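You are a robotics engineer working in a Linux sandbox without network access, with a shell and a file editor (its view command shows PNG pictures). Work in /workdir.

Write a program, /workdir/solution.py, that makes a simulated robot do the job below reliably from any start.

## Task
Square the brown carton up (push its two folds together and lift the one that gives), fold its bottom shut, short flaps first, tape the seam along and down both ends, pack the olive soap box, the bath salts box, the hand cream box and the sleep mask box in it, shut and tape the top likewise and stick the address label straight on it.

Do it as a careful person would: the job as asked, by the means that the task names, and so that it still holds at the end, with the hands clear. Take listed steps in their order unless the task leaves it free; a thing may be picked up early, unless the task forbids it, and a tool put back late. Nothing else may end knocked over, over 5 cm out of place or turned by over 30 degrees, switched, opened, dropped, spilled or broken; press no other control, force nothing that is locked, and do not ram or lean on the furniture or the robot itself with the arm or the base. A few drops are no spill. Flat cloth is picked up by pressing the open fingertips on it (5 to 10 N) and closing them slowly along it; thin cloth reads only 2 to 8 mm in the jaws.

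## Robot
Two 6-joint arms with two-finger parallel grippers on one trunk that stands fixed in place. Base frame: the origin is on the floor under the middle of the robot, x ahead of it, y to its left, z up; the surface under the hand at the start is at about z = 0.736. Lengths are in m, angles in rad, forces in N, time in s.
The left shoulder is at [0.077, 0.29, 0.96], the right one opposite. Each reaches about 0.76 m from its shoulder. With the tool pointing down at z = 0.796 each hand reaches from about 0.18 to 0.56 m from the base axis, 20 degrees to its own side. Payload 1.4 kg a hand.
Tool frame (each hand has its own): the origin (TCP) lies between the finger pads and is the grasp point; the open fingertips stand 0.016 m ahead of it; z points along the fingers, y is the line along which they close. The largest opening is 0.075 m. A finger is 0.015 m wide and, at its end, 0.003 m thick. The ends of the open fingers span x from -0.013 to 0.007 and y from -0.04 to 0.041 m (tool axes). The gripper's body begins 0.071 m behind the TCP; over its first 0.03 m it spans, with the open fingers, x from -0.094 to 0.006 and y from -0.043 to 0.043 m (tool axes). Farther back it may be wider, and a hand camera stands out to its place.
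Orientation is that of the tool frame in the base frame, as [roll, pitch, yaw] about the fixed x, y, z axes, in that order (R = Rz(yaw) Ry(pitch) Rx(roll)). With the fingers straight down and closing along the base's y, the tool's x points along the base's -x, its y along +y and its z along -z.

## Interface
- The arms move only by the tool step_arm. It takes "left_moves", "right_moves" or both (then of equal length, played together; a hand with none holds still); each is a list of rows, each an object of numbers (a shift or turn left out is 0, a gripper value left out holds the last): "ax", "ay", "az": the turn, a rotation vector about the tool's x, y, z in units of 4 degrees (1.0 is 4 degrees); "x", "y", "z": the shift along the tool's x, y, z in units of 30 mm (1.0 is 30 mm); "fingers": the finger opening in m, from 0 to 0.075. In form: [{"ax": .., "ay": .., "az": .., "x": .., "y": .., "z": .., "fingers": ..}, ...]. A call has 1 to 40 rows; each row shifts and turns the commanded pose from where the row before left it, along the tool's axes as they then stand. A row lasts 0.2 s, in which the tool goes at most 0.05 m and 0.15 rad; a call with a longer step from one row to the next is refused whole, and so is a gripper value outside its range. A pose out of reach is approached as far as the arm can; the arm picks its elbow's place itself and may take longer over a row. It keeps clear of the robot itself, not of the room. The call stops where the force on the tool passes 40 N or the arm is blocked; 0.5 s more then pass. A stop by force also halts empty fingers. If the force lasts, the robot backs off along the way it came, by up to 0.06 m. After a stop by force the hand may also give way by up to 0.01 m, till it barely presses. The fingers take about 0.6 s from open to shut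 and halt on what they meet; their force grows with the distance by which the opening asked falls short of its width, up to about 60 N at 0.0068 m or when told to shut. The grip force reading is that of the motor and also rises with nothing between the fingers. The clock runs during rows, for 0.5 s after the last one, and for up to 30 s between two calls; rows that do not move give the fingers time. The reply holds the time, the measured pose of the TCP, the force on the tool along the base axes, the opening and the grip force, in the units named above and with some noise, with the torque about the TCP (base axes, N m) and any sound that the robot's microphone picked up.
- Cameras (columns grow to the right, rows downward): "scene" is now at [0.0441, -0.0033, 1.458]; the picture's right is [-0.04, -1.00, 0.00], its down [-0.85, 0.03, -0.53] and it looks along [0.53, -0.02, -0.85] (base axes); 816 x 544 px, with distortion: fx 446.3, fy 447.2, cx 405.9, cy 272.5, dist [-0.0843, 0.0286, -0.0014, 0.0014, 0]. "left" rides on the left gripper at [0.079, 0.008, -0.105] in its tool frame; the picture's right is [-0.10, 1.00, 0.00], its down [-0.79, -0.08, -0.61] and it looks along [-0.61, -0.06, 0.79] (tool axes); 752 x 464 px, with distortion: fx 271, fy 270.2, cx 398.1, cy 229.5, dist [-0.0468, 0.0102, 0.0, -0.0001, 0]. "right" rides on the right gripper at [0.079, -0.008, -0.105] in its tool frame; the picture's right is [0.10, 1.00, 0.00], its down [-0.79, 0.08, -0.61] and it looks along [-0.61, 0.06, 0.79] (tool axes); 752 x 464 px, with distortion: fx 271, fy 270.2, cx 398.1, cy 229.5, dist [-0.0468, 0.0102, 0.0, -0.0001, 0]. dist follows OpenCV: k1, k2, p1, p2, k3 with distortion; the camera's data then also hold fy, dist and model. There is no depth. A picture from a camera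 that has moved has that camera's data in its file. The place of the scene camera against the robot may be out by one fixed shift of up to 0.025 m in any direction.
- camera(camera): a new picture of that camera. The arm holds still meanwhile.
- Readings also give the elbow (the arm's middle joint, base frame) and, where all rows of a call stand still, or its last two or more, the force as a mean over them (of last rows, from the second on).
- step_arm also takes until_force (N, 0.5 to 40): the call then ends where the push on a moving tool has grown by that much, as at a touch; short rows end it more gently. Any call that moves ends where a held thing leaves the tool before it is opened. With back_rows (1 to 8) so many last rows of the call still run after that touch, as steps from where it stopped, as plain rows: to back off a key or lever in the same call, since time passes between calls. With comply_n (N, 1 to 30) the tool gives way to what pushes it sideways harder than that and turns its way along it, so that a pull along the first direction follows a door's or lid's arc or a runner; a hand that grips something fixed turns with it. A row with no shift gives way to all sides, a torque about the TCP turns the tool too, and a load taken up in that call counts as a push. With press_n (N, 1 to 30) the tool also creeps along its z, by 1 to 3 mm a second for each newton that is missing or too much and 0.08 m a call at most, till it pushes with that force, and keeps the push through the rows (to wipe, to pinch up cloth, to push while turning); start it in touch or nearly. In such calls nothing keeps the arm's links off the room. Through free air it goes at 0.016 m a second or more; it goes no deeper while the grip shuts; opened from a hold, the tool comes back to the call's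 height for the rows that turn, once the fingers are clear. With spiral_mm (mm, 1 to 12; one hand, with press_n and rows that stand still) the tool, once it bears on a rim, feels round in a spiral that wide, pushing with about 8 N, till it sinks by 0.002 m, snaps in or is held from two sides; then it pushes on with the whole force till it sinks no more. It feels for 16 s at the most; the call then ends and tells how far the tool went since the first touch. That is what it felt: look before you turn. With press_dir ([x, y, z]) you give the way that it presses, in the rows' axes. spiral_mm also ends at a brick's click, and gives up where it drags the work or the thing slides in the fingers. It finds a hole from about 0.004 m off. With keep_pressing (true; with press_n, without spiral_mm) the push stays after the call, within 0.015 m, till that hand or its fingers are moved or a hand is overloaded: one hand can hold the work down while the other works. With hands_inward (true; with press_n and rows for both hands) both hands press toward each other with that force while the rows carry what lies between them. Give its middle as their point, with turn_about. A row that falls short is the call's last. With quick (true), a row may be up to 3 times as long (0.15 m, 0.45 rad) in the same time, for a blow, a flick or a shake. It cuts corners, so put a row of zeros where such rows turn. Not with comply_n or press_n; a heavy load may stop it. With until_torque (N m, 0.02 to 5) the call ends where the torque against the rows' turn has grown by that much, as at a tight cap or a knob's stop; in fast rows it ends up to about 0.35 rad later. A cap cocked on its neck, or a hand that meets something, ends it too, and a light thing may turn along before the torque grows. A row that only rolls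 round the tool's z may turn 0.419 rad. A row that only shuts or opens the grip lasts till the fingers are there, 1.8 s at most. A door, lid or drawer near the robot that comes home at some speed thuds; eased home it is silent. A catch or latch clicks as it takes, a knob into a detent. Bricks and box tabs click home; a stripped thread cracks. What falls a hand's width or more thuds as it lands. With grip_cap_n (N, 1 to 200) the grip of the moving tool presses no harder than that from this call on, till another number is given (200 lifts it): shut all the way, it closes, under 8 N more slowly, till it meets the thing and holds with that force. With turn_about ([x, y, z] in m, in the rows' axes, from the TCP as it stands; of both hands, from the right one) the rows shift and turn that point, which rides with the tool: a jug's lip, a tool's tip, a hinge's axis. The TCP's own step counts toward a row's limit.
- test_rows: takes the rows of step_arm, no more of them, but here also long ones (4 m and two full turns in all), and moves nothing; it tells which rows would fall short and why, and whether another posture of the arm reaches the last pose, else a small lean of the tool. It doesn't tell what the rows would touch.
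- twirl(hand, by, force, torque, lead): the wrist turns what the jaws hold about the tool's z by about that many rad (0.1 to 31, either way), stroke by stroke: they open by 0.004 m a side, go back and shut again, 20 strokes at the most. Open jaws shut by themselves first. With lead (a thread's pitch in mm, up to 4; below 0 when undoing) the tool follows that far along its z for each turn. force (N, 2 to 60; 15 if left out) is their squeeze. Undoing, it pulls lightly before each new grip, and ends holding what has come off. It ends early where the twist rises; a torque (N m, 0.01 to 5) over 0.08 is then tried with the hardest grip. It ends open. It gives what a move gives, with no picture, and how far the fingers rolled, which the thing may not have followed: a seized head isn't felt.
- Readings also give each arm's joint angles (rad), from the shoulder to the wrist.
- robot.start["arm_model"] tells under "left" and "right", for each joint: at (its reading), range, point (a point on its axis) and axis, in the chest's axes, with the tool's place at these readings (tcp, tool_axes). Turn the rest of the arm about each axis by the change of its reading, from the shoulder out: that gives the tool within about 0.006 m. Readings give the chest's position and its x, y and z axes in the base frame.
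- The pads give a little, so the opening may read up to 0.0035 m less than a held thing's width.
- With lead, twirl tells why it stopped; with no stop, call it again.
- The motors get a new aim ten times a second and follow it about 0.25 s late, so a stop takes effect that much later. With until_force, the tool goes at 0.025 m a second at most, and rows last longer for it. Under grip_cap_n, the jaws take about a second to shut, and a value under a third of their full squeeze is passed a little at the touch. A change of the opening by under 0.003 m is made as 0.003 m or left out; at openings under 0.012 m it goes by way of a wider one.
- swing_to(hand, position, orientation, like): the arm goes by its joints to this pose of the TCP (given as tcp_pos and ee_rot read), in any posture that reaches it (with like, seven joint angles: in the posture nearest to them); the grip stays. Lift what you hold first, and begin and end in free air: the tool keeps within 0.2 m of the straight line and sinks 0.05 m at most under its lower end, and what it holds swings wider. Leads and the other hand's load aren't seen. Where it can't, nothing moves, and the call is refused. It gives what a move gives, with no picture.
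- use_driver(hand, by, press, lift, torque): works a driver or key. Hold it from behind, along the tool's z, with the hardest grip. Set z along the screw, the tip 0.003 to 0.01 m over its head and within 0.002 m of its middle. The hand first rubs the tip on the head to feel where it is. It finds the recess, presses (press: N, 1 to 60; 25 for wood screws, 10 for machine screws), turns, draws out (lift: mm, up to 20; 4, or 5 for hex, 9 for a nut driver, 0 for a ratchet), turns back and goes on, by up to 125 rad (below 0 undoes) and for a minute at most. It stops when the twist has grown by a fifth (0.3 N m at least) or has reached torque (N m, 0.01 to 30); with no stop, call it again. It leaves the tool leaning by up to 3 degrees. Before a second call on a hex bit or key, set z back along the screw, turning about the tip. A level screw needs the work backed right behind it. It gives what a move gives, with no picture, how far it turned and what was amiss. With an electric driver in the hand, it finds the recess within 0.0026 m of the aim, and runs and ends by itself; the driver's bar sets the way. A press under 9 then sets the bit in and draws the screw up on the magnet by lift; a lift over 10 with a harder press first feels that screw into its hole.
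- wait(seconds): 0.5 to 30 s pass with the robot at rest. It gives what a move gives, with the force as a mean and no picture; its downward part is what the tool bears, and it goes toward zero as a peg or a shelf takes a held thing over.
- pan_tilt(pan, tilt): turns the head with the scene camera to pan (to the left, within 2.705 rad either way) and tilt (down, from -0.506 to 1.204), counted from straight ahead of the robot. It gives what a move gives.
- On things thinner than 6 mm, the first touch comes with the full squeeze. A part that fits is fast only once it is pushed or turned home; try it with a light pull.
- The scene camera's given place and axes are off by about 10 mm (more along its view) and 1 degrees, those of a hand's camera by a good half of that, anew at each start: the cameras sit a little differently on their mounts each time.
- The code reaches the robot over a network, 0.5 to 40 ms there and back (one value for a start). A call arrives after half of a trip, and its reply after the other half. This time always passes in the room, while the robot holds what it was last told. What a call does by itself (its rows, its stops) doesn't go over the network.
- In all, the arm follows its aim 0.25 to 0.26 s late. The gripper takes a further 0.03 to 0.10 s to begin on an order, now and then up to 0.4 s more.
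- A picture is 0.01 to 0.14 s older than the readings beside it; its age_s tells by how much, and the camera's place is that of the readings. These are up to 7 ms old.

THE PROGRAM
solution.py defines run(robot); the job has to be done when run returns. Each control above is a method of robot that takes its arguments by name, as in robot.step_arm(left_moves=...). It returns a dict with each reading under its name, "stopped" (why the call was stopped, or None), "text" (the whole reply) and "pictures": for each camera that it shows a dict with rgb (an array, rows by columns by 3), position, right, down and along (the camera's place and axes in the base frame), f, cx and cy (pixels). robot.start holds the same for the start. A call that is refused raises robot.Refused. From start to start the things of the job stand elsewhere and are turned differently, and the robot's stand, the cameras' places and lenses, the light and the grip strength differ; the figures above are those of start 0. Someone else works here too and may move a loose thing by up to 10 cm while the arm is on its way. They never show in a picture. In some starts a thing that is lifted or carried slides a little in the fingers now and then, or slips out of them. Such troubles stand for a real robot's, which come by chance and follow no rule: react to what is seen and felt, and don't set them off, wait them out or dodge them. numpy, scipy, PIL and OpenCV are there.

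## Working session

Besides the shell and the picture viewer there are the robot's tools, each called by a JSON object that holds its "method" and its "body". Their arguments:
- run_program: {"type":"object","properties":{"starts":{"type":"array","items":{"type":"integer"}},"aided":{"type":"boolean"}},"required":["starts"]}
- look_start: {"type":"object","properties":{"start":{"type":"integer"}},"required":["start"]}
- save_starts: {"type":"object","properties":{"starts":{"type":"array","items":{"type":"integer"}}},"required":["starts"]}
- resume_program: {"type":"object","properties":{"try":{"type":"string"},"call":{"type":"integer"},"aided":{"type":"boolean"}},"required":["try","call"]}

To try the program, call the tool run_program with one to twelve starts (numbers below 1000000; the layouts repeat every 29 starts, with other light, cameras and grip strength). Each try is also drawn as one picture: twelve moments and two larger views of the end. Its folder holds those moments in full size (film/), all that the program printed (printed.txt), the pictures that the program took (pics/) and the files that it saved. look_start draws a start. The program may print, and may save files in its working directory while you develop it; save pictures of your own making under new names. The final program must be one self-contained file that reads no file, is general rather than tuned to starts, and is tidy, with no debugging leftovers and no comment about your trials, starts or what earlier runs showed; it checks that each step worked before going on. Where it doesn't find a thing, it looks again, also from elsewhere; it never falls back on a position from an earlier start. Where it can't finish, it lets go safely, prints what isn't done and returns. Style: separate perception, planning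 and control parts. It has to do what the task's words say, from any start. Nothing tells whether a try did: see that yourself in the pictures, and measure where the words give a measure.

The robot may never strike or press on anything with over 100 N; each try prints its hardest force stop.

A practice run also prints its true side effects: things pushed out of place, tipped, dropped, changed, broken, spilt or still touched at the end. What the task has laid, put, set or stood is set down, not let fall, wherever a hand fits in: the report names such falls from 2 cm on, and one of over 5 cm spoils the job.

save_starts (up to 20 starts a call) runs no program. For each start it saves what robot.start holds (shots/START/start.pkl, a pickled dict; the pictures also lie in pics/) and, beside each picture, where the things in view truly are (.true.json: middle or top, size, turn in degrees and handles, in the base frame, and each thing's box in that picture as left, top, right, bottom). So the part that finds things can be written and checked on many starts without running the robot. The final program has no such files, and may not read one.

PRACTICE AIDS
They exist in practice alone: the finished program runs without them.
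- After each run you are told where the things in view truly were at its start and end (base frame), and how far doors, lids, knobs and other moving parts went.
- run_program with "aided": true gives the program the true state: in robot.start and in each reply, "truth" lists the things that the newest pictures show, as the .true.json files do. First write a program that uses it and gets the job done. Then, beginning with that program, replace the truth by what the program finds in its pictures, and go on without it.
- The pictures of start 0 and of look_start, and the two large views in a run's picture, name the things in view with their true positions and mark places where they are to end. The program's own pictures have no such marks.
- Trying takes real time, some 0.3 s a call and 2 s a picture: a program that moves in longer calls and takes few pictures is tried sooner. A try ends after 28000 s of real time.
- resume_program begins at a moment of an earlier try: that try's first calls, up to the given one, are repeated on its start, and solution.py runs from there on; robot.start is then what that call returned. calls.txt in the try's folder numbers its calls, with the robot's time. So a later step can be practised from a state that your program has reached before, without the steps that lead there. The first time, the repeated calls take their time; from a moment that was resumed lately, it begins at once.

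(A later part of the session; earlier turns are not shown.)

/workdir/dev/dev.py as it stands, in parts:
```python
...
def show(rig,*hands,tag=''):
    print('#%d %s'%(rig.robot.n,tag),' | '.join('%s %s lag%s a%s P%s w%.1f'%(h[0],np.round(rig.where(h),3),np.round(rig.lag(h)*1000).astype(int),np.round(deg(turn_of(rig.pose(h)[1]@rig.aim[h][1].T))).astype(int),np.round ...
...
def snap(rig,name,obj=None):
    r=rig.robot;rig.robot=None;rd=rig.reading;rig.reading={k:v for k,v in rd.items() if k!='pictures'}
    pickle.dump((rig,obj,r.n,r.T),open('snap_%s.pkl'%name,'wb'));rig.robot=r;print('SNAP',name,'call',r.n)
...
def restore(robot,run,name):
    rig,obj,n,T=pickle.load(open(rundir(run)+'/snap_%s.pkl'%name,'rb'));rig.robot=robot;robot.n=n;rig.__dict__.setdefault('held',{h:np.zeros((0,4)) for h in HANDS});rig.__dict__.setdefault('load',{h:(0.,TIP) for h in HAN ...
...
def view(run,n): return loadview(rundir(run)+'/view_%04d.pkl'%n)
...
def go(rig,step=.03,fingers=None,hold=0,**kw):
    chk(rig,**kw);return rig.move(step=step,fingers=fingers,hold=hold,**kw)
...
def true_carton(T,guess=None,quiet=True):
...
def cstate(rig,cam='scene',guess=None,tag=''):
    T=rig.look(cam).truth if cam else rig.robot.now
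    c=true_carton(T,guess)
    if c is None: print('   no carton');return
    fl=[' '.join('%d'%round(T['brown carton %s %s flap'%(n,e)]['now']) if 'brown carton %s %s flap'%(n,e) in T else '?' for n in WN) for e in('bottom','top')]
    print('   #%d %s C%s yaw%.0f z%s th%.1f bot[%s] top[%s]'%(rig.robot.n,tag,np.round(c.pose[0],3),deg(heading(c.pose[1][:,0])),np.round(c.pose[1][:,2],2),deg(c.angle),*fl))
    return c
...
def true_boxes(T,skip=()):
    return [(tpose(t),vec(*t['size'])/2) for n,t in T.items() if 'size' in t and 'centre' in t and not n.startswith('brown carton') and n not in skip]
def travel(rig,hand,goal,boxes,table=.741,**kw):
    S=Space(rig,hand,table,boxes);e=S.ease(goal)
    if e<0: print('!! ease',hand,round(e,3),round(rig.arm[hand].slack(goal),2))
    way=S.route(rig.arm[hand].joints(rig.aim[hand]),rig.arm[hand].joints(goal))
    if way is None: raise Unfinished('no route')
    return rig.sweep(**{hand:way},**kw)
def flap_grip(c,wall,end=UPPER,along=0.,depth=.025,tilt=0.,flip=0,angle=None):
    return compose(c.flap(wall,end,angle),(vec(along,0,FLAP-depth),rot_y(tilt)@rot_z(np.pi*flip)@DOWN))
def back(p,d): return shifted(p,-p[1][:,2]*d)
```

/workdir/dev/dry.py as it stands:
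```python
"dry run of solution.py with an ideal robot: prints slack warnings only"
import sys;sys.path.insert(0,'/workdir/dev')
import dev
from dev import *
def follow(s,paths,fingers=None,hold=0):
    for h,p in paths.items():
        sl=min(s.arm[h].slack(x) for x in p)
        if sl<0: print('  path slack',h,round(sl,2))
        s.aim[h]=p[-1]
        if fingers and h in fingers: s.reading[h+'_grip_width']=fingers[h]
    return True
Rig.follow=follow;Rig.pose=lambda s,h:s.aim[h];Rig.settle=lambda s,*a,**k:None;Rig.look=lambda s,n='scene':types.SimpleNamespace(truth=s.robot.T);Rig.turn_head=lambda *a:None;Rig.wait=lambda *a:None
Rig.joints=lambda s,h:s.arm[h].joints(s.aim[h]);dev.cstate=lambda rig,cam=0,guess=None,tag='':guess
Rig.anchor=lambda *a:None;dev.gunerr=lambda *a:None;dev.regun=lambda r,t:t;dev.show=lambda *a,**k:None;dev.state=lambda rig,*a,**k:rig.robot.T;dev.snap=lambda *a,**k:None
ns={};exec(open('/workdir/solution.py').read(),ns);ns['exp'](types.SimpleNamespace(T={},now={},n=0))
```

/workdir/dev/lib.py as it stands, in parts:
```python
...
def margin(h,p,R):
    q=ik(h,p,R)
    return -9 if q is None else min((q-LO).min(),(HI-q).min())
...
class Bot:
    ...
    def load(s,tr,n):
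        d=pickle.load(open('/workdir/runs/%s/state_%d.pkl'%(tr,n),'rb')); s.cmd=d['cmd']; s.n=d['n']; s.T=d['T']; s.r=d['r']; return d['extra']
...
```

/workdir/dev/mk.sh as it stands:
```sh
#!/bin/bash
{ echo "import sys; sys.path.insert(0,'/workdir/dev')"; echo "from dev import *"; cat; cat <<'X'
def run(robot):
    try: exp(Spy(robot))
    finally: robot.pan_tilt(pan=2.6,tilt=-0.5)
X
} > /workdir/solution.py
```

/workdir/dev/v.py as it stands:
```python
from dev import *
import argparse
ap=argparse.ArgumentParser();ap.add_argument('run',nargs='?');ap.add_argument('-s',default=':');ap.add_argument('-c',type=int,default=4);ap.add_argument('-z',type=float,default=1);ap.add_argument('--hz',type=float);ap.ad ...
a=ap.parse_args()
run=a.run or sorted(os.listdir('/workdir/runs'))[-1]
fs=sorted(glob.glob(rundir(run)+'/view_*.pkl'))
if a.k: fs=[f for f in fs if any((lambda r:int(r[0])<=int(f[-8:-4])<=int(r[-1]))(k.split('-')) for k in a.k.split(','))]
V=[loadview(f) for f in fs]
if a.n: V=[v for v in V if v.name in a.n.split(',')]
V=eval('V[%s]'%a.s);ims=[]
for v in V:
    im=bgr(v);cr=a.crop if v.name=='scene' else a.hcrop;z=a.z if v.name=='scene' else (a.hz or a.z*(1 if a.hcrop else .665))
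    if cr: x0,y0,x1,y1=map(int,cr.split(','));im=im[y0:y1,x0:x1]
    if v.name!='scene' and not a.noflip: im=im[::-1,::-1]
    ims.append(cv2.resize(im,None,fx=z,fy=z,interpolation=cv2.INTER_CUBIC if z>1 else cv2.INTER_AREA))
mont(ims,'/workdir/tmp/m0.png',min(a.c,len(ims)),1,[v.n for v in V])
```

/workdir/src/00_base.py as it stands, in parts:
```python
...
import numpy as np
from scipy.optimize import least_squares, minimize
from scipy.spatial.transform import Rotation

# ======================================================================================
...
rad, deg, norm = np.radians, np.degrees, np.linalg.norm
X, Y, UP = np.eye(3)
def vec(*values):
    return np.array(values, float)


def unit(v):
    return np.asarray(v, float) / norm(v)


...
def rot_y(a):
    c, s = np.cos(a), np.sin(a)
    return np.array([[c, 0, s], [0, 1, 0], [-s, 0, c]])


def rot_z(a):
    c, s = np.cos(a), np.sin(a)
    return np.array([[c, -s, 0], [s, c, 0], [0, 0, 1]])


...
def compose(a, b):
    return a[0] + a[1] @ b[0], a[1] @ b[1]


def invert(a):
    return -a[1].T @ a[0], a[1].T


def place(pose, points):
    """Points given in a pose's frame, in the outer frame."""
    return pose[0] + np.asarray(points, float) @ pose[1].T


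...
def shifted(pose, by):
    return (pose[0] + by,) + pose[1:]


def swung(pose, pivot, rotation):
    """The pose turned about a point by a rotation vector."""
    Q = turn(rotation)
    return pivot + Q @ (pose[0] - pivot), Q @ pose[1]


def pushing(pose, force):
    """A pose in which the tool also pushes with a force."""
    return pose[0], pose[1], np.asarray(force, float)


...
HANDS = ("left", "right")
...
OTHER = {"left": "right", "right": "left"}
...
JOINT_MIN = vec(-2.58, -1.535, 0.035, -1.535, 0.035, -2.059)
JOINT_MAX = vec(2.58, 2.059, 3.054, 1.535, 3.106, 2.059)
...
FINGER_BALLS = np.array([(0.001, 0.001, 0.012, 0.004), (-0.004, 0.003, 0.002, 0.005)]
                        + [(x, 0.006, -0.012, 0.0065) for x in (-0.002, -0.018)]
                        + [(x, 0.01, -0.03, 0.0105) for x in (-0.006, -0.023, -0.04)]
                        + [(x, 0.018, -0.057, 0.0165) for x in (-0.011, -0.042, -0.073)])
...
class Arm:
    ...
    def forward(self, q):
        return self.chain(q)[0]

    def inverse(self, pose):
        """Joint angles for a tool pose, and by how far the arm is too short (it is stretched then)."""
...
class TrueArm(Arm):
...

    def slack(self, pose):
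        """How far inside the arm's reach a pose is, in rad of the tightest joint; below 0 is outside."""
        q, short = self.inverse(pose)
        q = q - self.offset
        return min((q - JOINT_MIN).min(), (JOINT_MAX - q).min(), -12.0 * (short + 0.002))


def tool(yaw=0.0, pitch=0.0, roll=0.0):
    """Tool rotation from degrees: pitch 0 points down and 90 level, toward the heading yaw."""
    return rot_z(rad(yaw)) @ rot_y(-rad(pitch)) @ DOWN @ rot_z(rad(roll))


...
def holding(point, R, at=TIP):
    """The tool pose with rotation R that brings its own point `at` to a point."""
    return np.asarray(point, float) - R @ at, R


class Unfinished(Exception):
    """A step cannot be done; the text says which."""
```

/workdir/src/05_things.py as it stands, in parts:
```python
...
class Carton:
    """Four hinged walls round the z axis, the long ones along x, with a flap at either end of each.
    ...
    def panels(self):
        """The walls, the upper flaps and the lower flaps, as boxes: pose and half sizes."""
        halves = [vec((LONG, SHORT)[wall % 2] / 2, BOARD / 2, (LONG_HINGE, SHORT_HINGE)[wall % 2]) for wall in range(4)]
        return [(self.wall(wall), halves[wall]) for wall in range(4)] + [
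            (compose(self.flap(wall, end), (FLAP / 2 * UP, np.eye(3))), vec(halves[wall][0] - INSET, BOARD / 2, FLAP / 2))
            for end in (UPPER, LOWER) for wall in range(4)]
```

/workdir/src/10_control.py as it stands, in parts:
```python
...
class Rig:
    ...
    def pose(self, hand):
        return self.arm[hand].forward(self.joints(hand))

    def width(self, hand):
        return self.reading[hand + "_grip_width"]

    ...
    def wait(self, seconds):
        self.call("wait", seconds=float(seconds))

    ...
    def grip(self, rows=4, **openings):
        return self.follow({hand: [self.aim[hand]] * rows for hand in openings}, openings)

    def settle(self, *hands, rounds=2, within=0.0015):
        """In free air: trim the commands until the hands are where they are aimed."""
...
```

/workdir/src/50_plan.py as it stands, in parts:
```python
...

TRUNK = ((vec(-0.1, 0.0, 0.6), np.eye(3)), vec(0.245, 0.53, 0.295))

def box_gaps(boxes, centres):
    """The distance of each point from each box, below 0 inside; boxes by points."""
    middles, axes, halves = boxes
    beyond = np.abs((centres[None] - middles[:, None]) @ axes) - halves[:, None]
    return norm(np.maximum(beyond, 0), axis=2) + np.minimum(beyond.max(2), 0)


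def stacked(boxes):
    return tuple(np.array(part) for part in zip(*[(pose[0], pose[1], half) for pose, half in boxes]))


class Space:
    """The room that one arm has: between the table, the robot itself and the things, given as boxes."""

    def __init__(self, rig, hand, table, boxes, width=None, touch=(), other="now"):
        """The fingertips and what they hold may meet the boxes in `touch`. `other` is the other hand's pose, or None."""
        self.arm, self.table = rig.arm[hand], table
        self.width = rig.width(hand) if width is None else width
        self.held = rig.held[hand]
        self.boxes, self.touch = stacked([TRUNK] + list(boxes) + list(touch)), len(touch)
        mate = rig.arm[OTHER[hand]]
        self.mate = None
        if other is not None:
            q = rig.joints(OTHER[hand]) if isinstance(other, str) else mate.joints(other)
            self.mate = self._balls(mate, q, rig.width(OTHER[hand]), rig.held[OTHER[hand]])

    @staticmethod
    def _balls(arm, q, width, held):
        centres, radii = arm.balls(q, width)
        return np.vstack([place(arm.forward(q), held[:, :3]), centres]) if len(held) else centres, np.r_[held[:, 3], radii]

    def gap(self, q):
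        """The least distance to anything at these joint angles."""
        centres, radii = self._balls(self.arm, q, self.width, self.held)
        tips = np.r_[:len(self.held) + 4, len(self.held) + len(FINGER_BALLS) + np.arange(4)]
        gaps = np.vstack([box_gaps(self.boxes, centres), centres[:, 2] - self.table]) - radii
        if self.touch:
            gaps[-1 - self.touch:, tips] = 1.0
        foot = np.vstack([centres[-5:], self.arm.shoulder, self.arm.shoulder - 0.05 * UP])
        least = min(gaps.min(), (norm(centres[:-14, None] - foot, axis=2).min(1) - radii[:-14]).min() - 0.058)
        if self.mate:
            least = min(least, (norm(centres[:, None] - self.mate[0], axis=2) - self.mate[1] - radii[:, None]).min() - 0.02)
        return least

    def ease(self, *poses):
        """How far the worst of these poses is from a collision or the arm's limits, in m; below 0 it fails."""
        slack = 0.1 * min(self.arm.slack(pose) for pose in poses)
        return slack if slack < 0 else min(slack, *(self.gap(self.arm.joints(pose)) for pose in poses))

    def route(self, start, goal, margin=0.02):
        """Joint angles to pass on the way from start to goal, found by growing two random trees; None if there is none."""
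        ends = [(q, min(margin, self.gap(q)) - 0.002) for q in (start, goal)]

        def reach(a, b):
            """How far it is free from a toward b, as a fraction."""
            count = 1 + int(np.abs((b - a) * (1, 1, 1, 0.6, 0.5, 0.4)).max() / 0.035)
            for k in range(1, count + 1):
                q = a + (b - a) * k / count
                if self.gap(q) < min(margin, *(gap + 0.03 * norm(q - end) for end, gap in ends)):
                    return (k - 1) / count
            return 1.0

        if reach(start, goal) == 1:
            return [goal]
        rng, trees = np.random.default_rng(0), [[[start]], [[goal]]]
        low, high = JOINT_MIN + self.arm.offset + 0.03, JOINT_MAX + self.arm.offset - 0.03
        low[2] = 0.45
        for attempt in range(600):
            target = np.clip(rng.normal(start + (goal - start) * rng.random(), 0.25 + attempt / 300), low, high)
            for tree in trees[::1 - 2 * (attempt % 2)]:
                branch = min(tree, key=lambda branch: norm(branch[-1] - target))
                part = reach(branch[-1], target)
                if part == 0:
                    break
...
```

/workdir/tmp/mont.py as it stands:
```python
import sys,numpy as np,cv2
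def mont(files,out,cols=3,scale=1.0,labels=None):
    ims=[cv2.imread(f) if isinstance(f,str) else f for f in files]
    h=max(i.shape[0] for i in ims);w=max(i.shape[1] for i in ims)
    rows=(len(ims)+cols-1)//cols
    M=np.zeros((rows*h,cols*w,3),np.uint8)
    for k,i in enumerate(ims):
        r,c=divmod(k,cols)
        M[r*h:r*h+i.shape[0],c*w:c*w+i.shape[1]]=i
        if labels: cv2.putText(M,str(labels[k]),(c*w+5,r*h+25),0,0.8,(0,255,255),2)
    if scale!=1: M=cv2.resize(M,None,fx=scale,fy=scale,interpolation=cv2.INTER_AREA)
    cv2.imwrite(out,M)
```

View /workdir/tmp/m0.png

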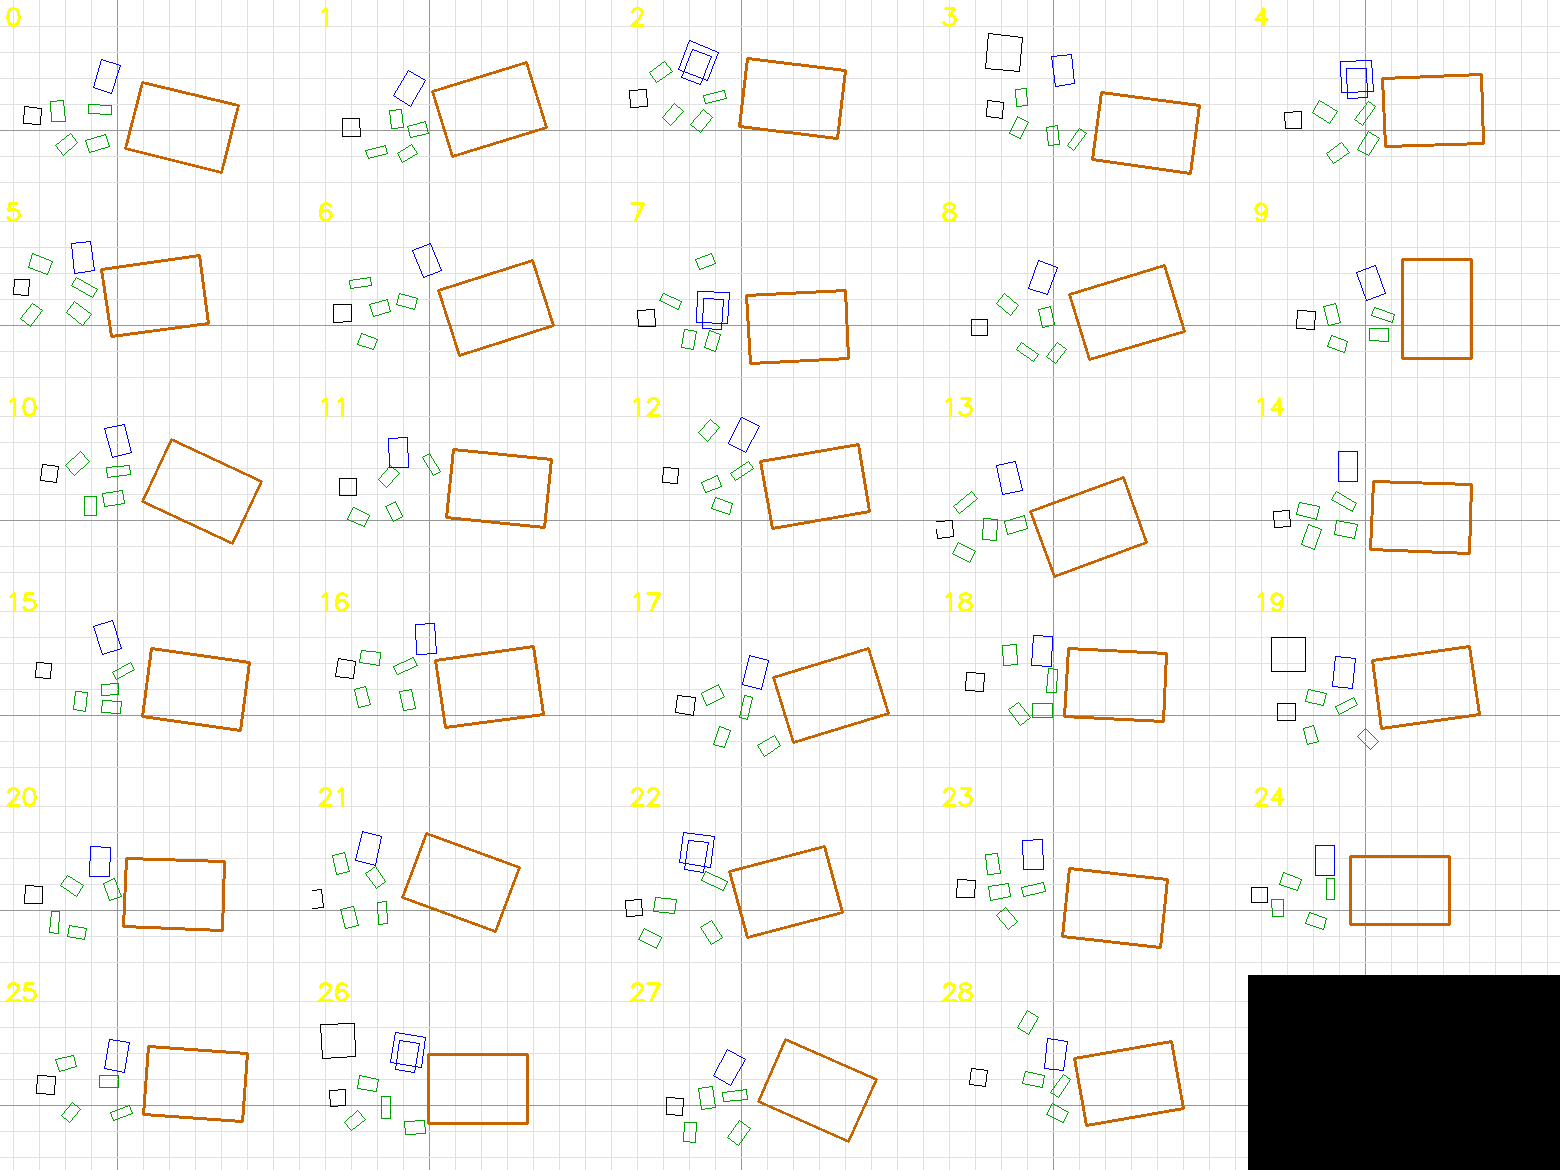

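```bash
cd /workdir && cat >> src/50_plan.py <<'E'


def search(ease, start, spread, enough=0.012, rounds=40, tries=3):
    """Numbers near `start` for which ease(numbers) is as large as can be, up to `enough`; and that ease.

    An evolution strategy that learns its spread, begun anew and wider if it ends short."""
    start, spread = np.array(start, float), np.array(spread, float)
    count, rng = len(start), np.random.default_rng(0)
    weights = unit(np.log(count + 4.5) - np.log(np.arange(1, count + 5))) ** 2

    def rated(z):
        value = ease(start + z * spread)
        return min(value, enough) - 0.001 * z @ z / count, value, z

    best = rated(np.zeros(count))
    for attempt in range(tries):
        middle, covariance = rng.normal(0, attempt / 2, count), np.eye(count) * (1 + attempt)
        for done in range(rounds):
            if best[1] >= enough and (done > 5 or not best[2].any()):
                break
            brood = sorted(map(rated, rng.multivariate_normal(middle, covariance, 2 * len(weights))), key=lambda r: -r[0])
            best = max(best, brood[0], key=lambda r: r[0])
            steps = np.array([z for _, _, z in brood[:len(weights)]]) - middle
            middle, covariance = middle + weights @ steps, 0.8 * covariance + 0.2 * (steps.T * weights) @ steps
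        if best[1] > enough / 3:
            break
    return start + best[2] * spread, best[1]
E
python3 - <<'E'
s=open('/workdir/src/50_plan.py').read()
i=s.index('class Space:');j=s.index('    def route(')
s=s[:i]+'''class Space:
    """The room that the arms have: between the table, the robot itself and the things, given as boxes."""

    def __init__(self, rig, table, boxes, touch=(), **widths):
        """The fingertips and what they hold may meet the boxes in `touch`, and then the table too."""
        self.arm, self.table, self.held = rig.arm, table, dict(rig.held)
        self.widths = {hand: widths.get(hand, rig.width(hand)) for hand in HANDS}
        self.boxes, self.touch = stacked([TRUNK] + list(boxes) + list(touch)), len(touch)
        self.resting = {hand: self.balls(hand, rig.joints(hand)) for hand in HANDS}

    def balls(self, hand, q):
        centres, radii = self.arm[hand].balls(q, self.widths[hand])
        held = self.held[hand]
        return np.vstack([place(self.arm[hand].forward(q), held[:, :3]), centres]) if len(held) else centres, np.r_[held[:, 3], radii]

    def gap(self, hand, balls, others=None):
        """The least distance of an arm's balls to anything, the other arm's balls included."""
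        (centres, radii), held, shoulder = balls, len(self.held[hand]), self.arm[hand].shoulder
        gaps = np.vstack([box_gaps(self.boxes, centres), centres[:, 2] - self.table]) - radii
        if self.touch:
            gaps[-1 - self.touch:, np.r_[:held + 4, held + len(FINGER_BALLS) + np.arange(4)]] = 1.0
        foot = np.vstack([centres[-5:], shoulder, shoulder - 0.05 * UP])
        least = min(gaps.min(), (cdist(centres[:-14], foot).min(1) - radii[:-14]).min() - 0.058)
        return least if others is None else min(least, (cdist(centres, others[0]) - others[1] - radii[:, None]).min() - 0.02)

    def ease(self, alone=False, **ways):
        """How far the worst of these poses is from a collision or an arm's limits, in m; below 0 it fails.

        The poses of two hands go in pairs. A hand that is not named stays where it is, or with `alone` gives way."""
        joints = {hand: [self.arm[hand].inverse(pose) for pose in (way if isinstance(way, list) else [way])] for hand, way in ways.items()}
        least = 0.1 * min(self.arm[hand].margin(*solution) for hand in ways for solution in joints[hand])
        for solutions in zip(*joints.values()) if least > -0.03 else ():
            balls = {hand: self.balls(hand, q) for hand, (q, _) in zip(ways, solutions)}
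            for hand in ways:
                others = balls.get(OTHER[hand], None if alone or len(ways) > 1 else self.resting[OTHER[hand]])
                least = min(least, max(self.gap(hand, balls.pop(hand), others), -0.03))
        return least

'''+s[j:]
s=s.replace('''    def route(self, start, goal, margin=0.02):''','''    def route(self, hand, start, goal, margin=0.02):''')
s=s.replace('''        ends = [(q, min(margin, self.gap(q)) - 0.002) for q in (start, goal)]
''','''        def gap(q):
            return self.gap(hand, self.balls(hand, q), self.resting[OTHER[hand]])

        ends = [(q, min(margin, gap(q)) - 0.002) for q in (start, goal)]
''').replace("if self.gap(q) < min(margin, *(gap + 0.03 * norm(q - end) for end, gap in ends)):","if gap(q) < min(margin, *(least + 0.03 * norm(q - end) for end, least in ends)):").replace("self.arm.offset","self.arm[hand].offset")
s=s.replace("least = min(least, max(self.gap(hand, balls.pop(hand), others), -0.03))","gap = self.gap(hand, balls.pop(hand), others)\n                least = min(least, gap if gap > 0 else 0.03 * np.tanh(gap / 0.03))")
open('/workdir/src/50_plan.py','w').write(s)
s=open('/workdir/src/00_base.py').read()
s=s.replace('''    def slack(self, pose):
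        """How far inside the arm's reach a pose is, in rad of the tightest joint; below 0 is outside."""
        q, short = self.inverse(pose)
        q = q - self.offset
        return min((q - JOINT_MIN).min(), (JOINT_MAX - q).min(), -12.0 * (short + 0.002))
''','''    def margin(self, q, short):
        return min((q - self.offset - JOINT_MIN).min(), (JOINT_MAX - q + self.offset).min(), -12.0 * (short + 0.002))

    def slack(self, pose):
        """How far inside the arm's reach a pose is, in rad of the tightest joint; below 0 is outside."""
        return self.margin(*self.inverse(pose))
''').replace("from scipy.optimize import least_squares, minimize\n","from scipy.optimize import least_squares\nfrom scipy.spatial.distance import cdist\n")
open('/workdir/src/00_base.py','w').write(s)
s=open('/workdir/dev/dev.py').read()
s=s.replace("S=Space(rig,hand,table,boxes);e=S.ease(goal)","S=Space(rig,table,boxes);e=S.ease(**{hand:goal})").replace("S.route(rig","S.route(hand,rig")
open('/workdir/dev/dev.py','w').write(s)
E
dev/mk.sh <<'E'
import time
def exp(robot):
    rig,F=restore(robot,'026','hang')
    c=true_carton(view('026',128).truth);table=F[0][2];O=true_boxes(robot.T)
    TC=compose(invert(c.pose),rig.pose('right'));S=Space(rig,table,O,left=.04,right=.04)
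    def shape(x,th):
        t=(th-33)/120;v=x[:5]*(1-t)+x[5:10]*t;R=rot_y(-v[4])@rot_z(v[3])
        return Carton((vec(v[0],v[1],table+.18+abs(v[2])+.1*abs(v[4])),R),rad(th))
    def G(x,th,fl,d=0): return {h:back(flap_grip(shape(x,th),END_WALL[h],along=.05*np.tanh(x[10+i]),tilt=x[12+i],flip=fl[i]),d) for i,h in enumerate(HANDS)}
    res=[];t0=time.time()
    for fl in itertools.product((0,1),(0,1)):
        def ease(x):
            P=[G(x,t,fl) for t in (33,90,153)]
            return S.ease(left=[p['left'] for p in P]+[P[0]['left']]*2,right=[p['right'] for p in P]+[compose(shape(x,33).pose,TC),back(P[0]['right'],.05)])
        res.append((*search(ease,[.4,-.1,0,-1.5,.4,.4,-.05,0,-2.2,.4,0,0,0,0],[.05,.05,.02,.4,.2]*2+[.5,.5,.3,.3],tries=1),fl));print(res[-1],time.time()-t0)
    x,e,fl=max(res,key=lambda r:r[1])
    c0=shape(x,33)
    go(rig,right=compose(c0.pose,TC),step=.015);rig.settle('right');c1=cstate(rig,guess=c0)
    rig.grip(left=.05)
    travel(rig,'left',G(x,33,fl,.055)['left'],O+c0.panels());go(rig,left=G(x,33,fl)['left'],step=.015);rig.settle('left');rig.grip(left=0);show(rig)
    rig.grip(right=.05);go(rig,right=back(rig.aim['right'],.055));cstate(rig,guess=c0)
    travel(rig,'right',G(x,33,fl,.055)['right'],O+c0.panels());go(rig,right=G(x,33,fl)['right'],step=.015);rig.settle('right');rig.grip(right=0);show(rig)
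    def to(*ths):
        go(rig,step=.015,**{h:[G(x,t,fl)[h] for t in ths] for h in HANDS});show(rig);cstate(rig,guess=c)
    snap(rig,'two',(F,{t:G(x,t,fl) for t in range(20,170)}))
    to(50,70,90)
    for i in range(2): rig.wait(30)
    to(70,50)
    rig.grip(right=.075);cstate(rig,guess=c)
E
time python3 dev/dry.py
```

```text
(array([ 0.3955, -0.1147, -0.0236, -0.4737,  0.7644,  0.425 ,  0.0038,  0.0052, -2.0758,  0.829 ,  0.4927, -1.5687,  0.5008, -0.6514]), np.float64(0.01812201947749093), (0, 0)) 0.6738312244415283
(array([ 0.3404, -0.0998,  0.0005, -0.7861,  0.6923,  0.2694,  0.0494,  0.0193, -2.2537,  0.278 ,  0.0827, -1.2935,  0.6128, -0.3186]), np.float64(0.010656065785622837), (0, 1)) 2.6814963817596436
(array([ 0.3737, -0.1281,  0.0032, -1.3758,  0.6963,  0.4339, -0.0928, -0.0109, -2.6469,  0.7199,  0.1808, -0.8555,  0.8356, -0.1123]), np.float64(0.014229204843067157), (1, 0)) 3.009019613265991
(array([ 0.3724, -0.0449, -0.0028, -1.8096,  0.8015,  0.3061,  0.0109, -0.0042, -2.5665,  0.6785,  0.9945, -0.3834,  0.534 ,  0.4215]), np.float64(0.013952707184183333), (1, 1)) 3.237408399581909
!! ease left -0.003 -0.03
  path slack left -1.67
!! slack right -0.09 [ 0.304 -0.057  1.174] [ 71.   9.  64.  97. 129. -83.]
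  path slack right -0.09
  path slack right -0.04
real	0m4.109s
user	0m4.210s
sys	0m0.048s
```

```bash
cd /workdir && python3 - <<'E'
s=open('solution.py').read()
s=s.replace("left=[p['left'] for p in P]+[P[0]['left']]*2,right=[p['right'] for p in P]+[compose(shape(x,33).pose,TC),back(P[0]['right'],.05)])","left=[p['left'] for p in P]+[back(P[0]['left'],.055)]+[P[0]['left']]*3,right=[p['right'] for p in P]+[compose(shape(x,33).pose,TC)]*2+[back(compose(shape(x,33).pose,TC),.055),back(P[0]['right'],.055)])").replace("for t in (33,90,153)]","for t in (33,63,93,123,153)]")
open('solution.py','w').write(s)
E
python3 dev/dry.py
```

```text
(array([ 0.4399, -0.1436,  0.0152, -0.4446,  0.7938,  0.5056, -0.0368,  0.0304, -2.0931,  0.4482,  1.2809, -0.7111,  0.4337, -0.8226]), np.float64(0.013596533844862778), (0, 0)) 1.816145420074463
(array([ 0.3609, -0.1363,  0.0006, -0.9186,  0.7953,  0.3442,  0.0404,  0.0059, -2.4589,  0.4066,  0.7731, -0.6115,  0.3904, -0.2394]), np.float64(-0.004098250626310232), (0, 1)) 4.772974491119385
(array([ 0.4624, -0.0704,  0.0116, -1.278 ,  0.9504,  0.3437, -0.0895,  0.0249, -2.6059,  0.4837,  0.4308, -1.0122,  0.7451, -0.0511]), np.float64(0.012270509151649903), (1, 0)) 5.443705797195435
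(array([ 0.4169, -0.1275, -0.0111, -1.8945,  0.8154,  0.3588, -0.0174, -0.0357, -3.0153,  0.7706,  0.4842, -0.997 ,  0.9373,  0.322 ]), np.float64(0.018480830127217625), (1, 1)) 5.838565111160278
!! ease left -0.0 0.81
```

{"method": "resume_program", "body": {"try": "026_start14", "call": 128, "aided": true}}

```text
start 14: the program ran to its end; ended at 286 s after 28 calls; force stops 0; side effects: none; picture: runs/027_start14/film.png
truly, at the start (base frame, m): brown carton middle [0.415, -0.135, 0.743], turned -92.0 degrees; olive soap box middle [0.365, 0.076, 0.757], turned 79.0 degrees; brown carton inside top [0.371, -0.133, 0.824], turned -92.0 degrees; bath salts box middle [0.437, 0.221, 0.763], turned 77.0 degrees; hand cream box middle [0.474, 0.082, 0.757], turned 60.0 degrees; sleep mask box middle [0.337, 0.208, 0.755], turned 159.0 degrees; address label middle [0.608, 0.067, 0.816], turned -90.0 degrees; brown carton left bottom flap middle [0.329, -0.101, 0.749], turned to 0.0 degrees (shut 90.0, open 0.0); brown carton front bottom flap middle [0.324, -0.131, 0.743], turned to 0.0 degrees (shut 90.0, open 0.0); brown carton left wall middle [0.416, -0.104, 0.749], turned to 2.0 degrees (shut 90.0, open 0.0); brown carton back bottom flap middle [0.318, -0.291, 0.752], turned to 0.0 degrees (shut 90.0, open 0.0); brown carton back wall middle [0.409, -0.294, 0.752], turned to 178.0 degrees (shut 90.0, open 0.0); brown carton left top flap middle [0.504, -0.108, 0.749], turned to 0.0 degrees (shut 90.0, open 0.0); twine spool middle [0.407, 0.32, 0.786], turned -87.0 degrees; brown carton front top flap middle [0.507, -0.138, 0.743], turned to 0.0 degrees (shut 90.0, open 0.0); brown carton back top flap middle [0.5, -0.298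, 0.752], turned to 0.0 degrees (shut 90.0, open 0.0)
truly, at the end (base frame, m): brown carton middle [0.434, -0.039, 0.762], turned -83.0 degrees; olive soap box middle [0.365, 0.076, 0.757], turned 79.0 degrees; brown carton inside top [0.391, -0.059, 0.842], turned -83.0 degrees; hand cream box middle [0.469, 0.105, 0.757], turned 44.0 degrees; brown carton left bottom flap middle [0.344, -0.022, 0.789], turned to 0.1 degrees (shut 90.0, open 0.0); brown carton left wall middle [0.43, -0.011, 0.789], turned to 13.3 degrees (shut 90.0, open 0.0); brown carton front bottom flap middle [0.343, -0.05, 0.762], turned to 0.1 degrees (shut 90.0, open 0.0); brown carton left top flap middle [0.517, 0.0, 0.79], turned to -0.8 degrees (shut 90.0, open 0.0); brown carton back wall middle [0.454, -0.198, 0.775], turned to 166.7 degrees (shut 90.0, open 0.0); brown carton back top flap middle [0.544, -0.187, 0.775], turned to -0.5 degrees (shut 90.0, open 0.0); label feeder middle [0.634, 0.067, 0.778], turned -90.0 degrees
truly, parts that move: brown carton left bottom flap turns from 90 (shut) to 0 (open) degrees: 0 at the start, -0.1 to 0.1 on the way, 0.1 at the end; brown carton front bottom flap turns from 90 (shut) to 0 (open) degrees: 0 at the start, 0 to 0.2 on the way, 0.1 at the end; brown carton left wall turns from 90 (shut) to 0 (open) degrees: 2 at the start, 2 to 29.5 on the way, 13.3 at the end; brown carton back bottom flap turns from 90 (shut) to 0 (open) degrees: 0 at the start, -37 to 0 on the way, -17.7 at the end; brown carton back wall turns from 90 (shut) to 0 (open) degrees: 178 at the start, 150.5 to 178 on the way, 166.7 at the end; brown carton left top flap turns from 90 (shut) to 0 (open) degrees: 0 at the start, -1.1 to 1.5 on the way, -0.8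 at the end; brown carton front top flap turns from 90 (shut) to 0 (open) degrees: 0 at the start, 0 to 4.8 on the way, 0.9 at the end; brown carton back top flap turns from 90 (shut) to 0 (open) degrees: 0 at the start, -0.8 to 0 on the way, -0.5 at the end
(array([ 0.4846, -0.0839, -0.0029, -0.337 ,  0.7989,  0.502 ,  0.0042, -0.0196, -1.9357,  0.2023,  1.2223, -1.0551,  0.4907, -1.0274]), np.float64(0.017659751593403338), (0, 0)) 1.9514193534851074
(array([ 0.394 , -0.0696, -0.0013, -0.8244,  0.9645,  0.342 , -0.0404, -0.0259, -2.5422,  0.6356,  1.7586, -1.3766,  0.3116,  0.2098]), np.float64(-0.00021357702301805226), (0, 1)) 5.455315828323364
(array([ 0.5129, -0.0939,  0.0263, -1.7543,  1.1576,  0.3348,  0.0417,  0.0154, -2.1729,  0.2877,  0.4666, -1.6108,  0.7537, -0.221 ]), np.float64(0.01647584850173867), (1, 0)) 5.855114459991455
(array([ 0.4286, -0.0691, -0.016 , -1.8935,  0.8871,  0.287 , -0.0052, -0.0151, -2.9915,  0.7693,  0.9102, -1.024 ,  0.5966,  0.0346]), np.float64(0.01666729445179492), (1, 1)) 6.27467679977417
   #132  C[ 0.492 -0.066  0.936] yaw-37 z[-0.85 -0.33  0.41] th2.0 bot[0 0 -34 0] top[5 1 -1 ?]
!! ease left -0.0 0.25
  #134 left hand out of reach, approached as far as the arm can: row 30 (row 30: the arm would meet the robot's body; short by 0.037 m and 0.07 rad)
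  #136 left hand out of reach, approached as far as the arm can: row 9 (row 9: the arm would meet the other arm; short by 0.011 m and 0.07 rad)
#138  l [ 0.225 -0.085  1.26 ] lag[0 0 1] a[0 0 0] P[0 0 0] w0.0 | r [ 0.418 -0.078  1.004] lag[-13 -43 -87] a[-1 -5 -7] P[ 31 -15 -40] w3.0
   #141  C[ 0.444 -0.119  0.768] yaw-83 z[-0.99 -0.12  0.  ] th13.3 bot[0 1 -18 0] top[? ? 0 -1]
  #142 right hand out of reach, approached as far as the arm can: row 27 (row 27: joint 4 at its end (1 is at the shoulder); short by 0.04 m and 0.07 rad)
#147  l [ 0.225 -0.085  1.26 ] lag[0 0 1] a[0 0 0] P[0 0 0] w0.0 | r [ 0.474 -0.128  1.123] lag[ 2  0 -2] a[0 1 0] P[-6 -2  0] w0.0
SNAP two call 147
#148  l [0.378 0.042 1.018] lag[ 0  0 -1] a[0 0 0] P[0 0 0] w0.0 | r [ 0.469 -0.155  1.082] lag[-2 -1  3] a[ 0 -1  0] P[2 1 0] w0.0
   #149  C[ 0.444 -0.119  0.768] yaw-83 z[-0.99 -0.12  0.  ] th13.3 bot[0 ? -18 0] top[1 ? 0 -1]
#152  l [ 0.335 -0.022  0.979] lag[ 1 -1 -2] a[0 0 0] P[-2  1  0] w0.0 | r [ 0.476 -0.141  1.116] lag[-2 -1  2] a[0 0 0] P[2 0 0] w0.0
   #153  C[ 0.444 -0.119  0.768] yaw-83 z[-0.99 -0.12  0.  ] th13.3 bot[0 1 -18 0] top[1 ? ? -1]
   #155  C[ 0.444 -0.119  0.768] yaw-83 z[-0.99 -0.12  0.  ] th13.3 bot[0 1 -18 0] top[1 ? ? -1]
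```

```bash
cd /workdir && python3 dev/v.py -c 3 -z .7 --crop 150,40,700,440
```

```text
(no output)
```

View /workdir/tmp/m0.png

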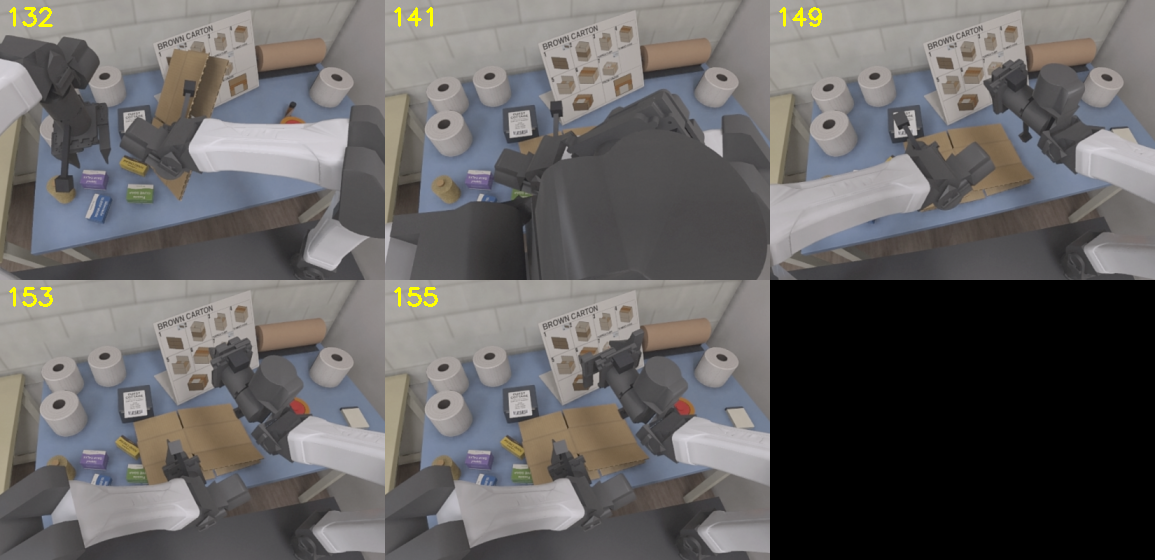

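```bash
cd /workdir && dev/mk.sh <<'E'
def exp(robot):
    rig,F=restore(robot,'022','sixty')
    ex,ey=F[1][:,0],F[1][:,1]
    L=rig.aim['left'][:2];RR=rig.aim['right'][1]
    B=place(F,(.03,0,.004))
    def on(a,r,out=.008):
        a=rad(a);return holding(B+r*(ex*np.cos(a)+UP*np.sin(a))+out*(ex*np.sin(a)-UP*np.cos(a)),RR)
    L=swung(L,place(L,TIP),-ey*rad(12))
    go(rig,left=pushing(L,-UP*2+ex*1),right=pushing(on(75,.145),-ex*1),step=.008)
    go(rig,left=pushing(L,-UP*2+ex*1),right=pushing(on(88,.14),-ex*1-UP*.5),step=.008);show(rig);cstate(rig)
    for i in range(4): rig.wait(30);show(rig,'right');cstate(rig,None)
    for a in (80,70,60,40): go(rig,right=shifted(on(88,.14),ex*.16*np.cos(rad(a))),step=.008);cstate(rig,None)
    cstate(rig);snap(rig,'held',F)
E
```

```text
(no output)
```

{"method": "resume_program", "body": {"try": "022_start14", "call": 105, "aided": true}}

```text
start 14: the program ran to its end; ended at 267 s after 13 calls; force stops 0; side effects: none; picture: runs/028_start14/film.png
truly, at the start (base frame, m): brown carton middle [0.415, -0.135, 0.743], turned -92.0 degrees; olive soap box middle [0.365, 0.076, 0.757], turned 79.0 degrees; brown carton inside top [0.371, -0.133, 0.824], turned -92.0 degrees; bath salts box middle [0.437, 0.221, 0.763], turned 77.0 degrees; hand cream box middle [0.474, 0.082, 0.757], turned 60.0 degrees; sleep mask box middle [0.337, 0.208, 0.755], turned 159.0 degrees; address label middle [0.608, 0.067, 0.816], turned -90.0 degrees; brown carton left bottom flap middle [0.329, -0.101, 0.749], turned to 0.0 degrees (shut 90.0, open 0.0); brown carton front bottom flap middle [0.324, -0.131, 0.743], turned to 0.0 degrees (shut 90.0, open 0.0); brown carton left wall middle [0.416, -0.104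, 0.749], turned to 2.0 degrees (shut 90.0, open 0.0); brown carton back bottom flap middle [0.318, -0.291, 0.752], turned to 0.0 degrees (shut 90.0, open 0.0); brown carton back wall middle [0.409, -0.294, 0.752], turned to 178.0 degrees (shut 90.0, open 0.0); brown carton left top flap middle [0.504, -0.108, 0.749], turned to 0.0 degrees (shut 90.0, open 0.0); twine spool middle [0.407, 0.32, 0.786], turned -87.0 degrees; brown carton front top flap middle [0.507, -0.138, 0.743], turned to 0.0 degrees (shut 90.0, open 0.0); brown carton back top flap middle [0.5, -0.298, 0.752], turned to 0.0 degrees (shut 90.0, open 0.0)
truly, at the end (base frame, m): brown carton middle [0.416, -0.132, 0.743], turned -92.0 degrees; olive soap box middle [0.365, 0.076, 0.757], turned 79.0 degrees; brown carton inside top [0.371, -0.13, 0.824], turned -92.0 degrees; bath salts box middle [0.437, 0.221, 0.763], turned 77.0 degrees; hand cream box middle [0.474, 0.082, 0.757], turned 60.0 degrees; sleep mask box middle [0.337, 0.208, 0.755], turned 159.0 degrees; address label middle [0.608, 0.067, 0.816], turned -90.0 degrees; brown carton left wall middle [0.417, -0.086, 0.793], turned to 35.3 degrees (shut 90.0, open 0.0); brown carton left bottom flap middle [0.33, -0.083, 0.793], turned to -0.0 degrees (shut 90.0, open 0.0); brown carton left top flap middle [0.505, -0.089, 0.793], turned to 0.0 degrees (shut 90.0, open 0.0); brown carton right wall middle [0.409, -0.308, 0.789], turned to 35.3 degrees (shut 90.0, open 0.0); brown carton back wall middle [0.411, -0.262, 0.839], turned to 144.7 degrees (shut 90.0, open 0.0); brown carton right bottom flap middle [0.322, -0.305, 0.789], turned to -0.0 degrees (shut 90.0, open 0.0); brown carton back top flap middle [0.502, -0.266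, 0.839], turned to 0.0 degrees (shut 90.0, open 0.0); brown carton back bottom flap middle [0.32, -0.259, 0.839], turned to -0.0 degrees (shut 90.0, open 0.0); red tape gun middle [0.476, -0.514, 0.77], turned 8.0 degrees
truly, parts that move: brown carton left bottom flap turns from 90 (shut) to 0 (open) degrees: 0 at the start, 0 to 0 on the way, -0 at the end; brown carton front bottom flap turns from 90 (shut) to 0 (open) degrees: 0 at the start, 0 to 0.1 on the way, 0.1 at the end; brown carton left wall turns from 90 (shut) to 0 (open) degrees: 2 at the start, 2 to 86 on the way, 35.3 at the end; brown carton back bottom flap turns from 90 (shut) to 0 (open) degrees: 0 at the start, 0 to 0 on the way, -0 at the end; brown carton back wall turns from 90 (shut) to 0 (open) degrees: 178 at the start, 94 to 178 on the way, 144.7 at the end; brown carton left top flap turns from 90 (shut) to 0 (open) degrees: 0 at the start, 0 to 0 on the way, 0 at the end; brown carton front top flap turns from 90 (shut) to 0 (open) degrees: 0 at the start, 0 to 0 on the way, 0 at the end; brown carton back top flap turns from 90 (shut) to 0 (open) degrees: 0 at the start, 0 to 0 on the way, 0 at the end
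#107  l [ 0.418 -0.023  0.739] lag[ 2  1 -2] a[0 0 0] P[ 0 -1  0] w0.0 | r [ 0.41  -0.262  0.888] lag[ 2 -2  4] a[ 0 -1  0] P[ 0  2 -1] w0.0
   #108  C[ 0.415 -0.139  0.825] yaw-92 z[-1.    0.04  0.  ] th85.5 bot[0 0 0 0] top[? 0 0 0]
#109  r [ 0.41  -0.261  0.888] lag[2 0 4] a[ 0 -1  0] P[ 0  2 -1] w0.0
   #109  C[ 0.415 -0.138  0.825] yaw-92 z[-1.    0.04  0.  ] th86.0 bot[0 0 0 0] top[? 0 0 0]
#110  r [ 0.41  -0.261  0.888] lag[2 0 4] a[ 0 -1  0] P[ 0  2 -1] w0.0
   #110  C[ 0.415 -0.138  0.825] yaw-92 z[-1.    0.04  0.  ] th86.0 bot[0 0 0 0] top[? 0 0 0]
#111  r [ 0.41  -0.261  0.888] lag[2 0 4] a[ 0 -1  0] P[ 0  2 -1] w0.0
   #111  C[ 0.415 -0.138  0.825] yaw-92 z[-1.    0.04  0.  ] th86.0 bot[0 0 0 0] top[? 0 0 0]
#112  r [ 0.41  -0.261  0.888] lag[2 0 4] a[ 0 -1  0] P[ 0  1 -1] w0.0
   #112  C[ 0.415 -0.138  0.825] yaw-92 z[-1.    0.04  0.  ] th86.0 bot[0 0 0 0] top[? 0 0 0]
   #113  C[ 0.414 -0.151  0.826] yaw-92 z[-1.    0.04 -0.  ] th74.8 bot[0 0 0 0] top[? 0 0 0]
   #114  C[ 0.414 -0.165  0.824] yaw-92 z[-1.    0.03 -0.01] th62.2 bot[0 0 0 0] top[? 0 0 0]
   #115  C[ 0.413 -0.197  0.791] yaw-92 z[-1.    0.04 -0.  ] th35.3 bot[? 0 0 0] top[? 0 0 0]
   #116  C[ 0.413 -0.197  0.791] yaw-92 z[-1.    0.04  0.  ] th35.3 bot[0 0 ? 0] top[? 0 0 0]
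   #117  C[ 0.413 -0.197  0.791] yaw-92 z[-1.    0.04  0.  ] th35.3 bot[0 0 0 0] top[? ? 0 0]
SNAP held call 117
```

```bash
cd /workdir && python3 - <<'E'
s=open('src/50_plan.py').read()
s=s.replace("TRUNK = ((vec(-0.1, 0.0, 0.6), np.eye(3)), vec(0.245, 0.53, 0.295))","TRUNK = [((vec(*middle), np.eye(3)), vec(*half)) for middle, half in (\n    ((-0.1, 0.0, 0.6), (0.245, 0.53, 0.295)), ((-0.03, 0.0, 1.2), (0.09, 0.07, 0.3)), ((0.0, 0.0, 1.45), (0.13, 0.12, 0.12)))]").replace("[TRUNK] + list","TRUNK + list")
open('src/50_plan.py','w').write(s)
s=open('dev/dev.py').read()
s+='''
_follow=Rig.follow
def follow(s,*a,**k):
    if not _follow(s,*a,**k):
        if STRICT[0]: show(s);cstate(s);raise Unfinished('stopped')
        return False
    return True
STRICT=[1];Rig.follow=follow
LEAFLET=((vec(.75,-.3,.87),np.eye(3)),vec(.1,.2,.14))
def fake_rig():
    r=types.SimpleNamespace(start=pickle.load(open('/workdir/shots/14/start.pkl','rb')));return Rig(r)
'''
s=s.replace("and n not in skip]","and n not in skip]+[LEAFLET]")
open('dev/dev.py','w').write(s)
E
sed -i 's/    try: exp(Spy(robot))/    try: exp(Spy(robot))\n    except Unfinished as e: print("UNFINISHED",e)/' dev/mk.sh
cat > tmp/air.py <<'E'
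import sys;sys.path.insert(0,'/workdir/dev')
from dev import *
rig=fake_rig();S=Space(rig,.74,[LEAFLET],left=.06,right=.06);S0=Space(rig,.74,[LEAFLET],left=.0,right=.0)
for x,z,b in itertools.product((.42,.46),(.98,1.02),(40,50,60)):
  for sw_ in (0,15):
    def shape(th): return Carton((vec(x,0,z),rot_y(-rad(b))@rot_z(rad(-90-(th-90)/60*sw_))),rad(th))
    G=lambda th,d=0:{h:back(flap_grip(shape(th),END_WALL[h],flip=h=='left'),d) for h in HANDS}
    o=[S0.ease(**G(t)) for t in (30,90,150,165)]+[S.ease(left=G(30)['left'],right=G(30,.055)['right'])]
    for f in (0,1):
        B=flap_grip(shape(30),FAR,along=-.05,flip=f)
        o.append(S.ease(left=[G(30,.055)['left'],G(30)['left'],G(30)['left']],right=[B,B,back(B,.055)]))
    print(x,z,b,sw_,np.round(np.array(o)*1000))
c=true_carton(view('022',111).truth)
for f in (0,1): print(f,flap_grip(c,FAR,flip=f)[1][:,0])
print(tool(0,45,-90)[:,0])
E
python3 tmp/air.py
```

```text
0.42 0.98 40 0 [38. 56. 38.  8. 40.  1. -4.]
0.42 0.98 40 15 [38. 56. 38.  8. 35.  5. -9.]
0.42 0.98 50 0 [38. 73. 38.  8. 35.  0. -9.]
0.42 0.98 50 15 [ 38.  73.  38.   8.  44.   5. -10.]
0.42 0.98 60 0 [ 38.  73.  38.   8.  31.   2. -13.]
0.42 0.98 60 15 [38. 73. 38.  8. 45.  6. -9.]
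0.42 1.02 40 0 [38. 40. 38.  8. 24.  1. -4.]
0.42 1.02 40 15 [37. 40. 37.  8. 17.  2. -9.]
0.42 1.02 50 0 [38. 51. 38.  8. 35. -2. -9.]
0.42 1.02 50 15 [ 38.  51.  38.   8.  33.  -1. -10.]
0.42 1.02 60 0 [ 38.  66.  38.   8.  31.   2. -13.]
0.42 1.02 60 15 [38. 66. 38.  8. 33.  1. -9.]
0.46 0.98 40 0 [38. 60. 38.  8. 47.  7.  5.]
0.46 0.98 40 15 [38. 60. 38.  8. 39.  8. -6.]
0.46 0.98 50 0 [38. 75. 38.  8. 48.  8.  2.]
0.46 0.98 50 15 [38. 75. 38.  8. 49.  8. -6.]
0.46 0.98 60 0 [38. 74. 38.  8. 48. 11.  3.]
0.46 0.98 60 15 [38. 74. 38.  8. 51. 10. -4.]
0.46 1.02 40 0 [38. 43. 38.  8. 31.  7.  5.]
0.46 1.02 40 15 [38. 43. 38.  8. 21.  3. -6.]
0.46 1.02 50 0 [38. 66. 38.  8. 48.  8.  2.]
0.46 1.02 50 15 [38. 66. 38.  8. 49.  8. -6.]
0.46 1.02 60 0 [38. 74. 38.  8. 48. 11.  3.]
0.46 1.02 60 15 [38. 74. 38.  8. 50. 10. -4.]
0 [-0.033  -0.9995 -0.0026]
1 [0.033  0.9995 0.0026]
[-0. -1. -0.]
```

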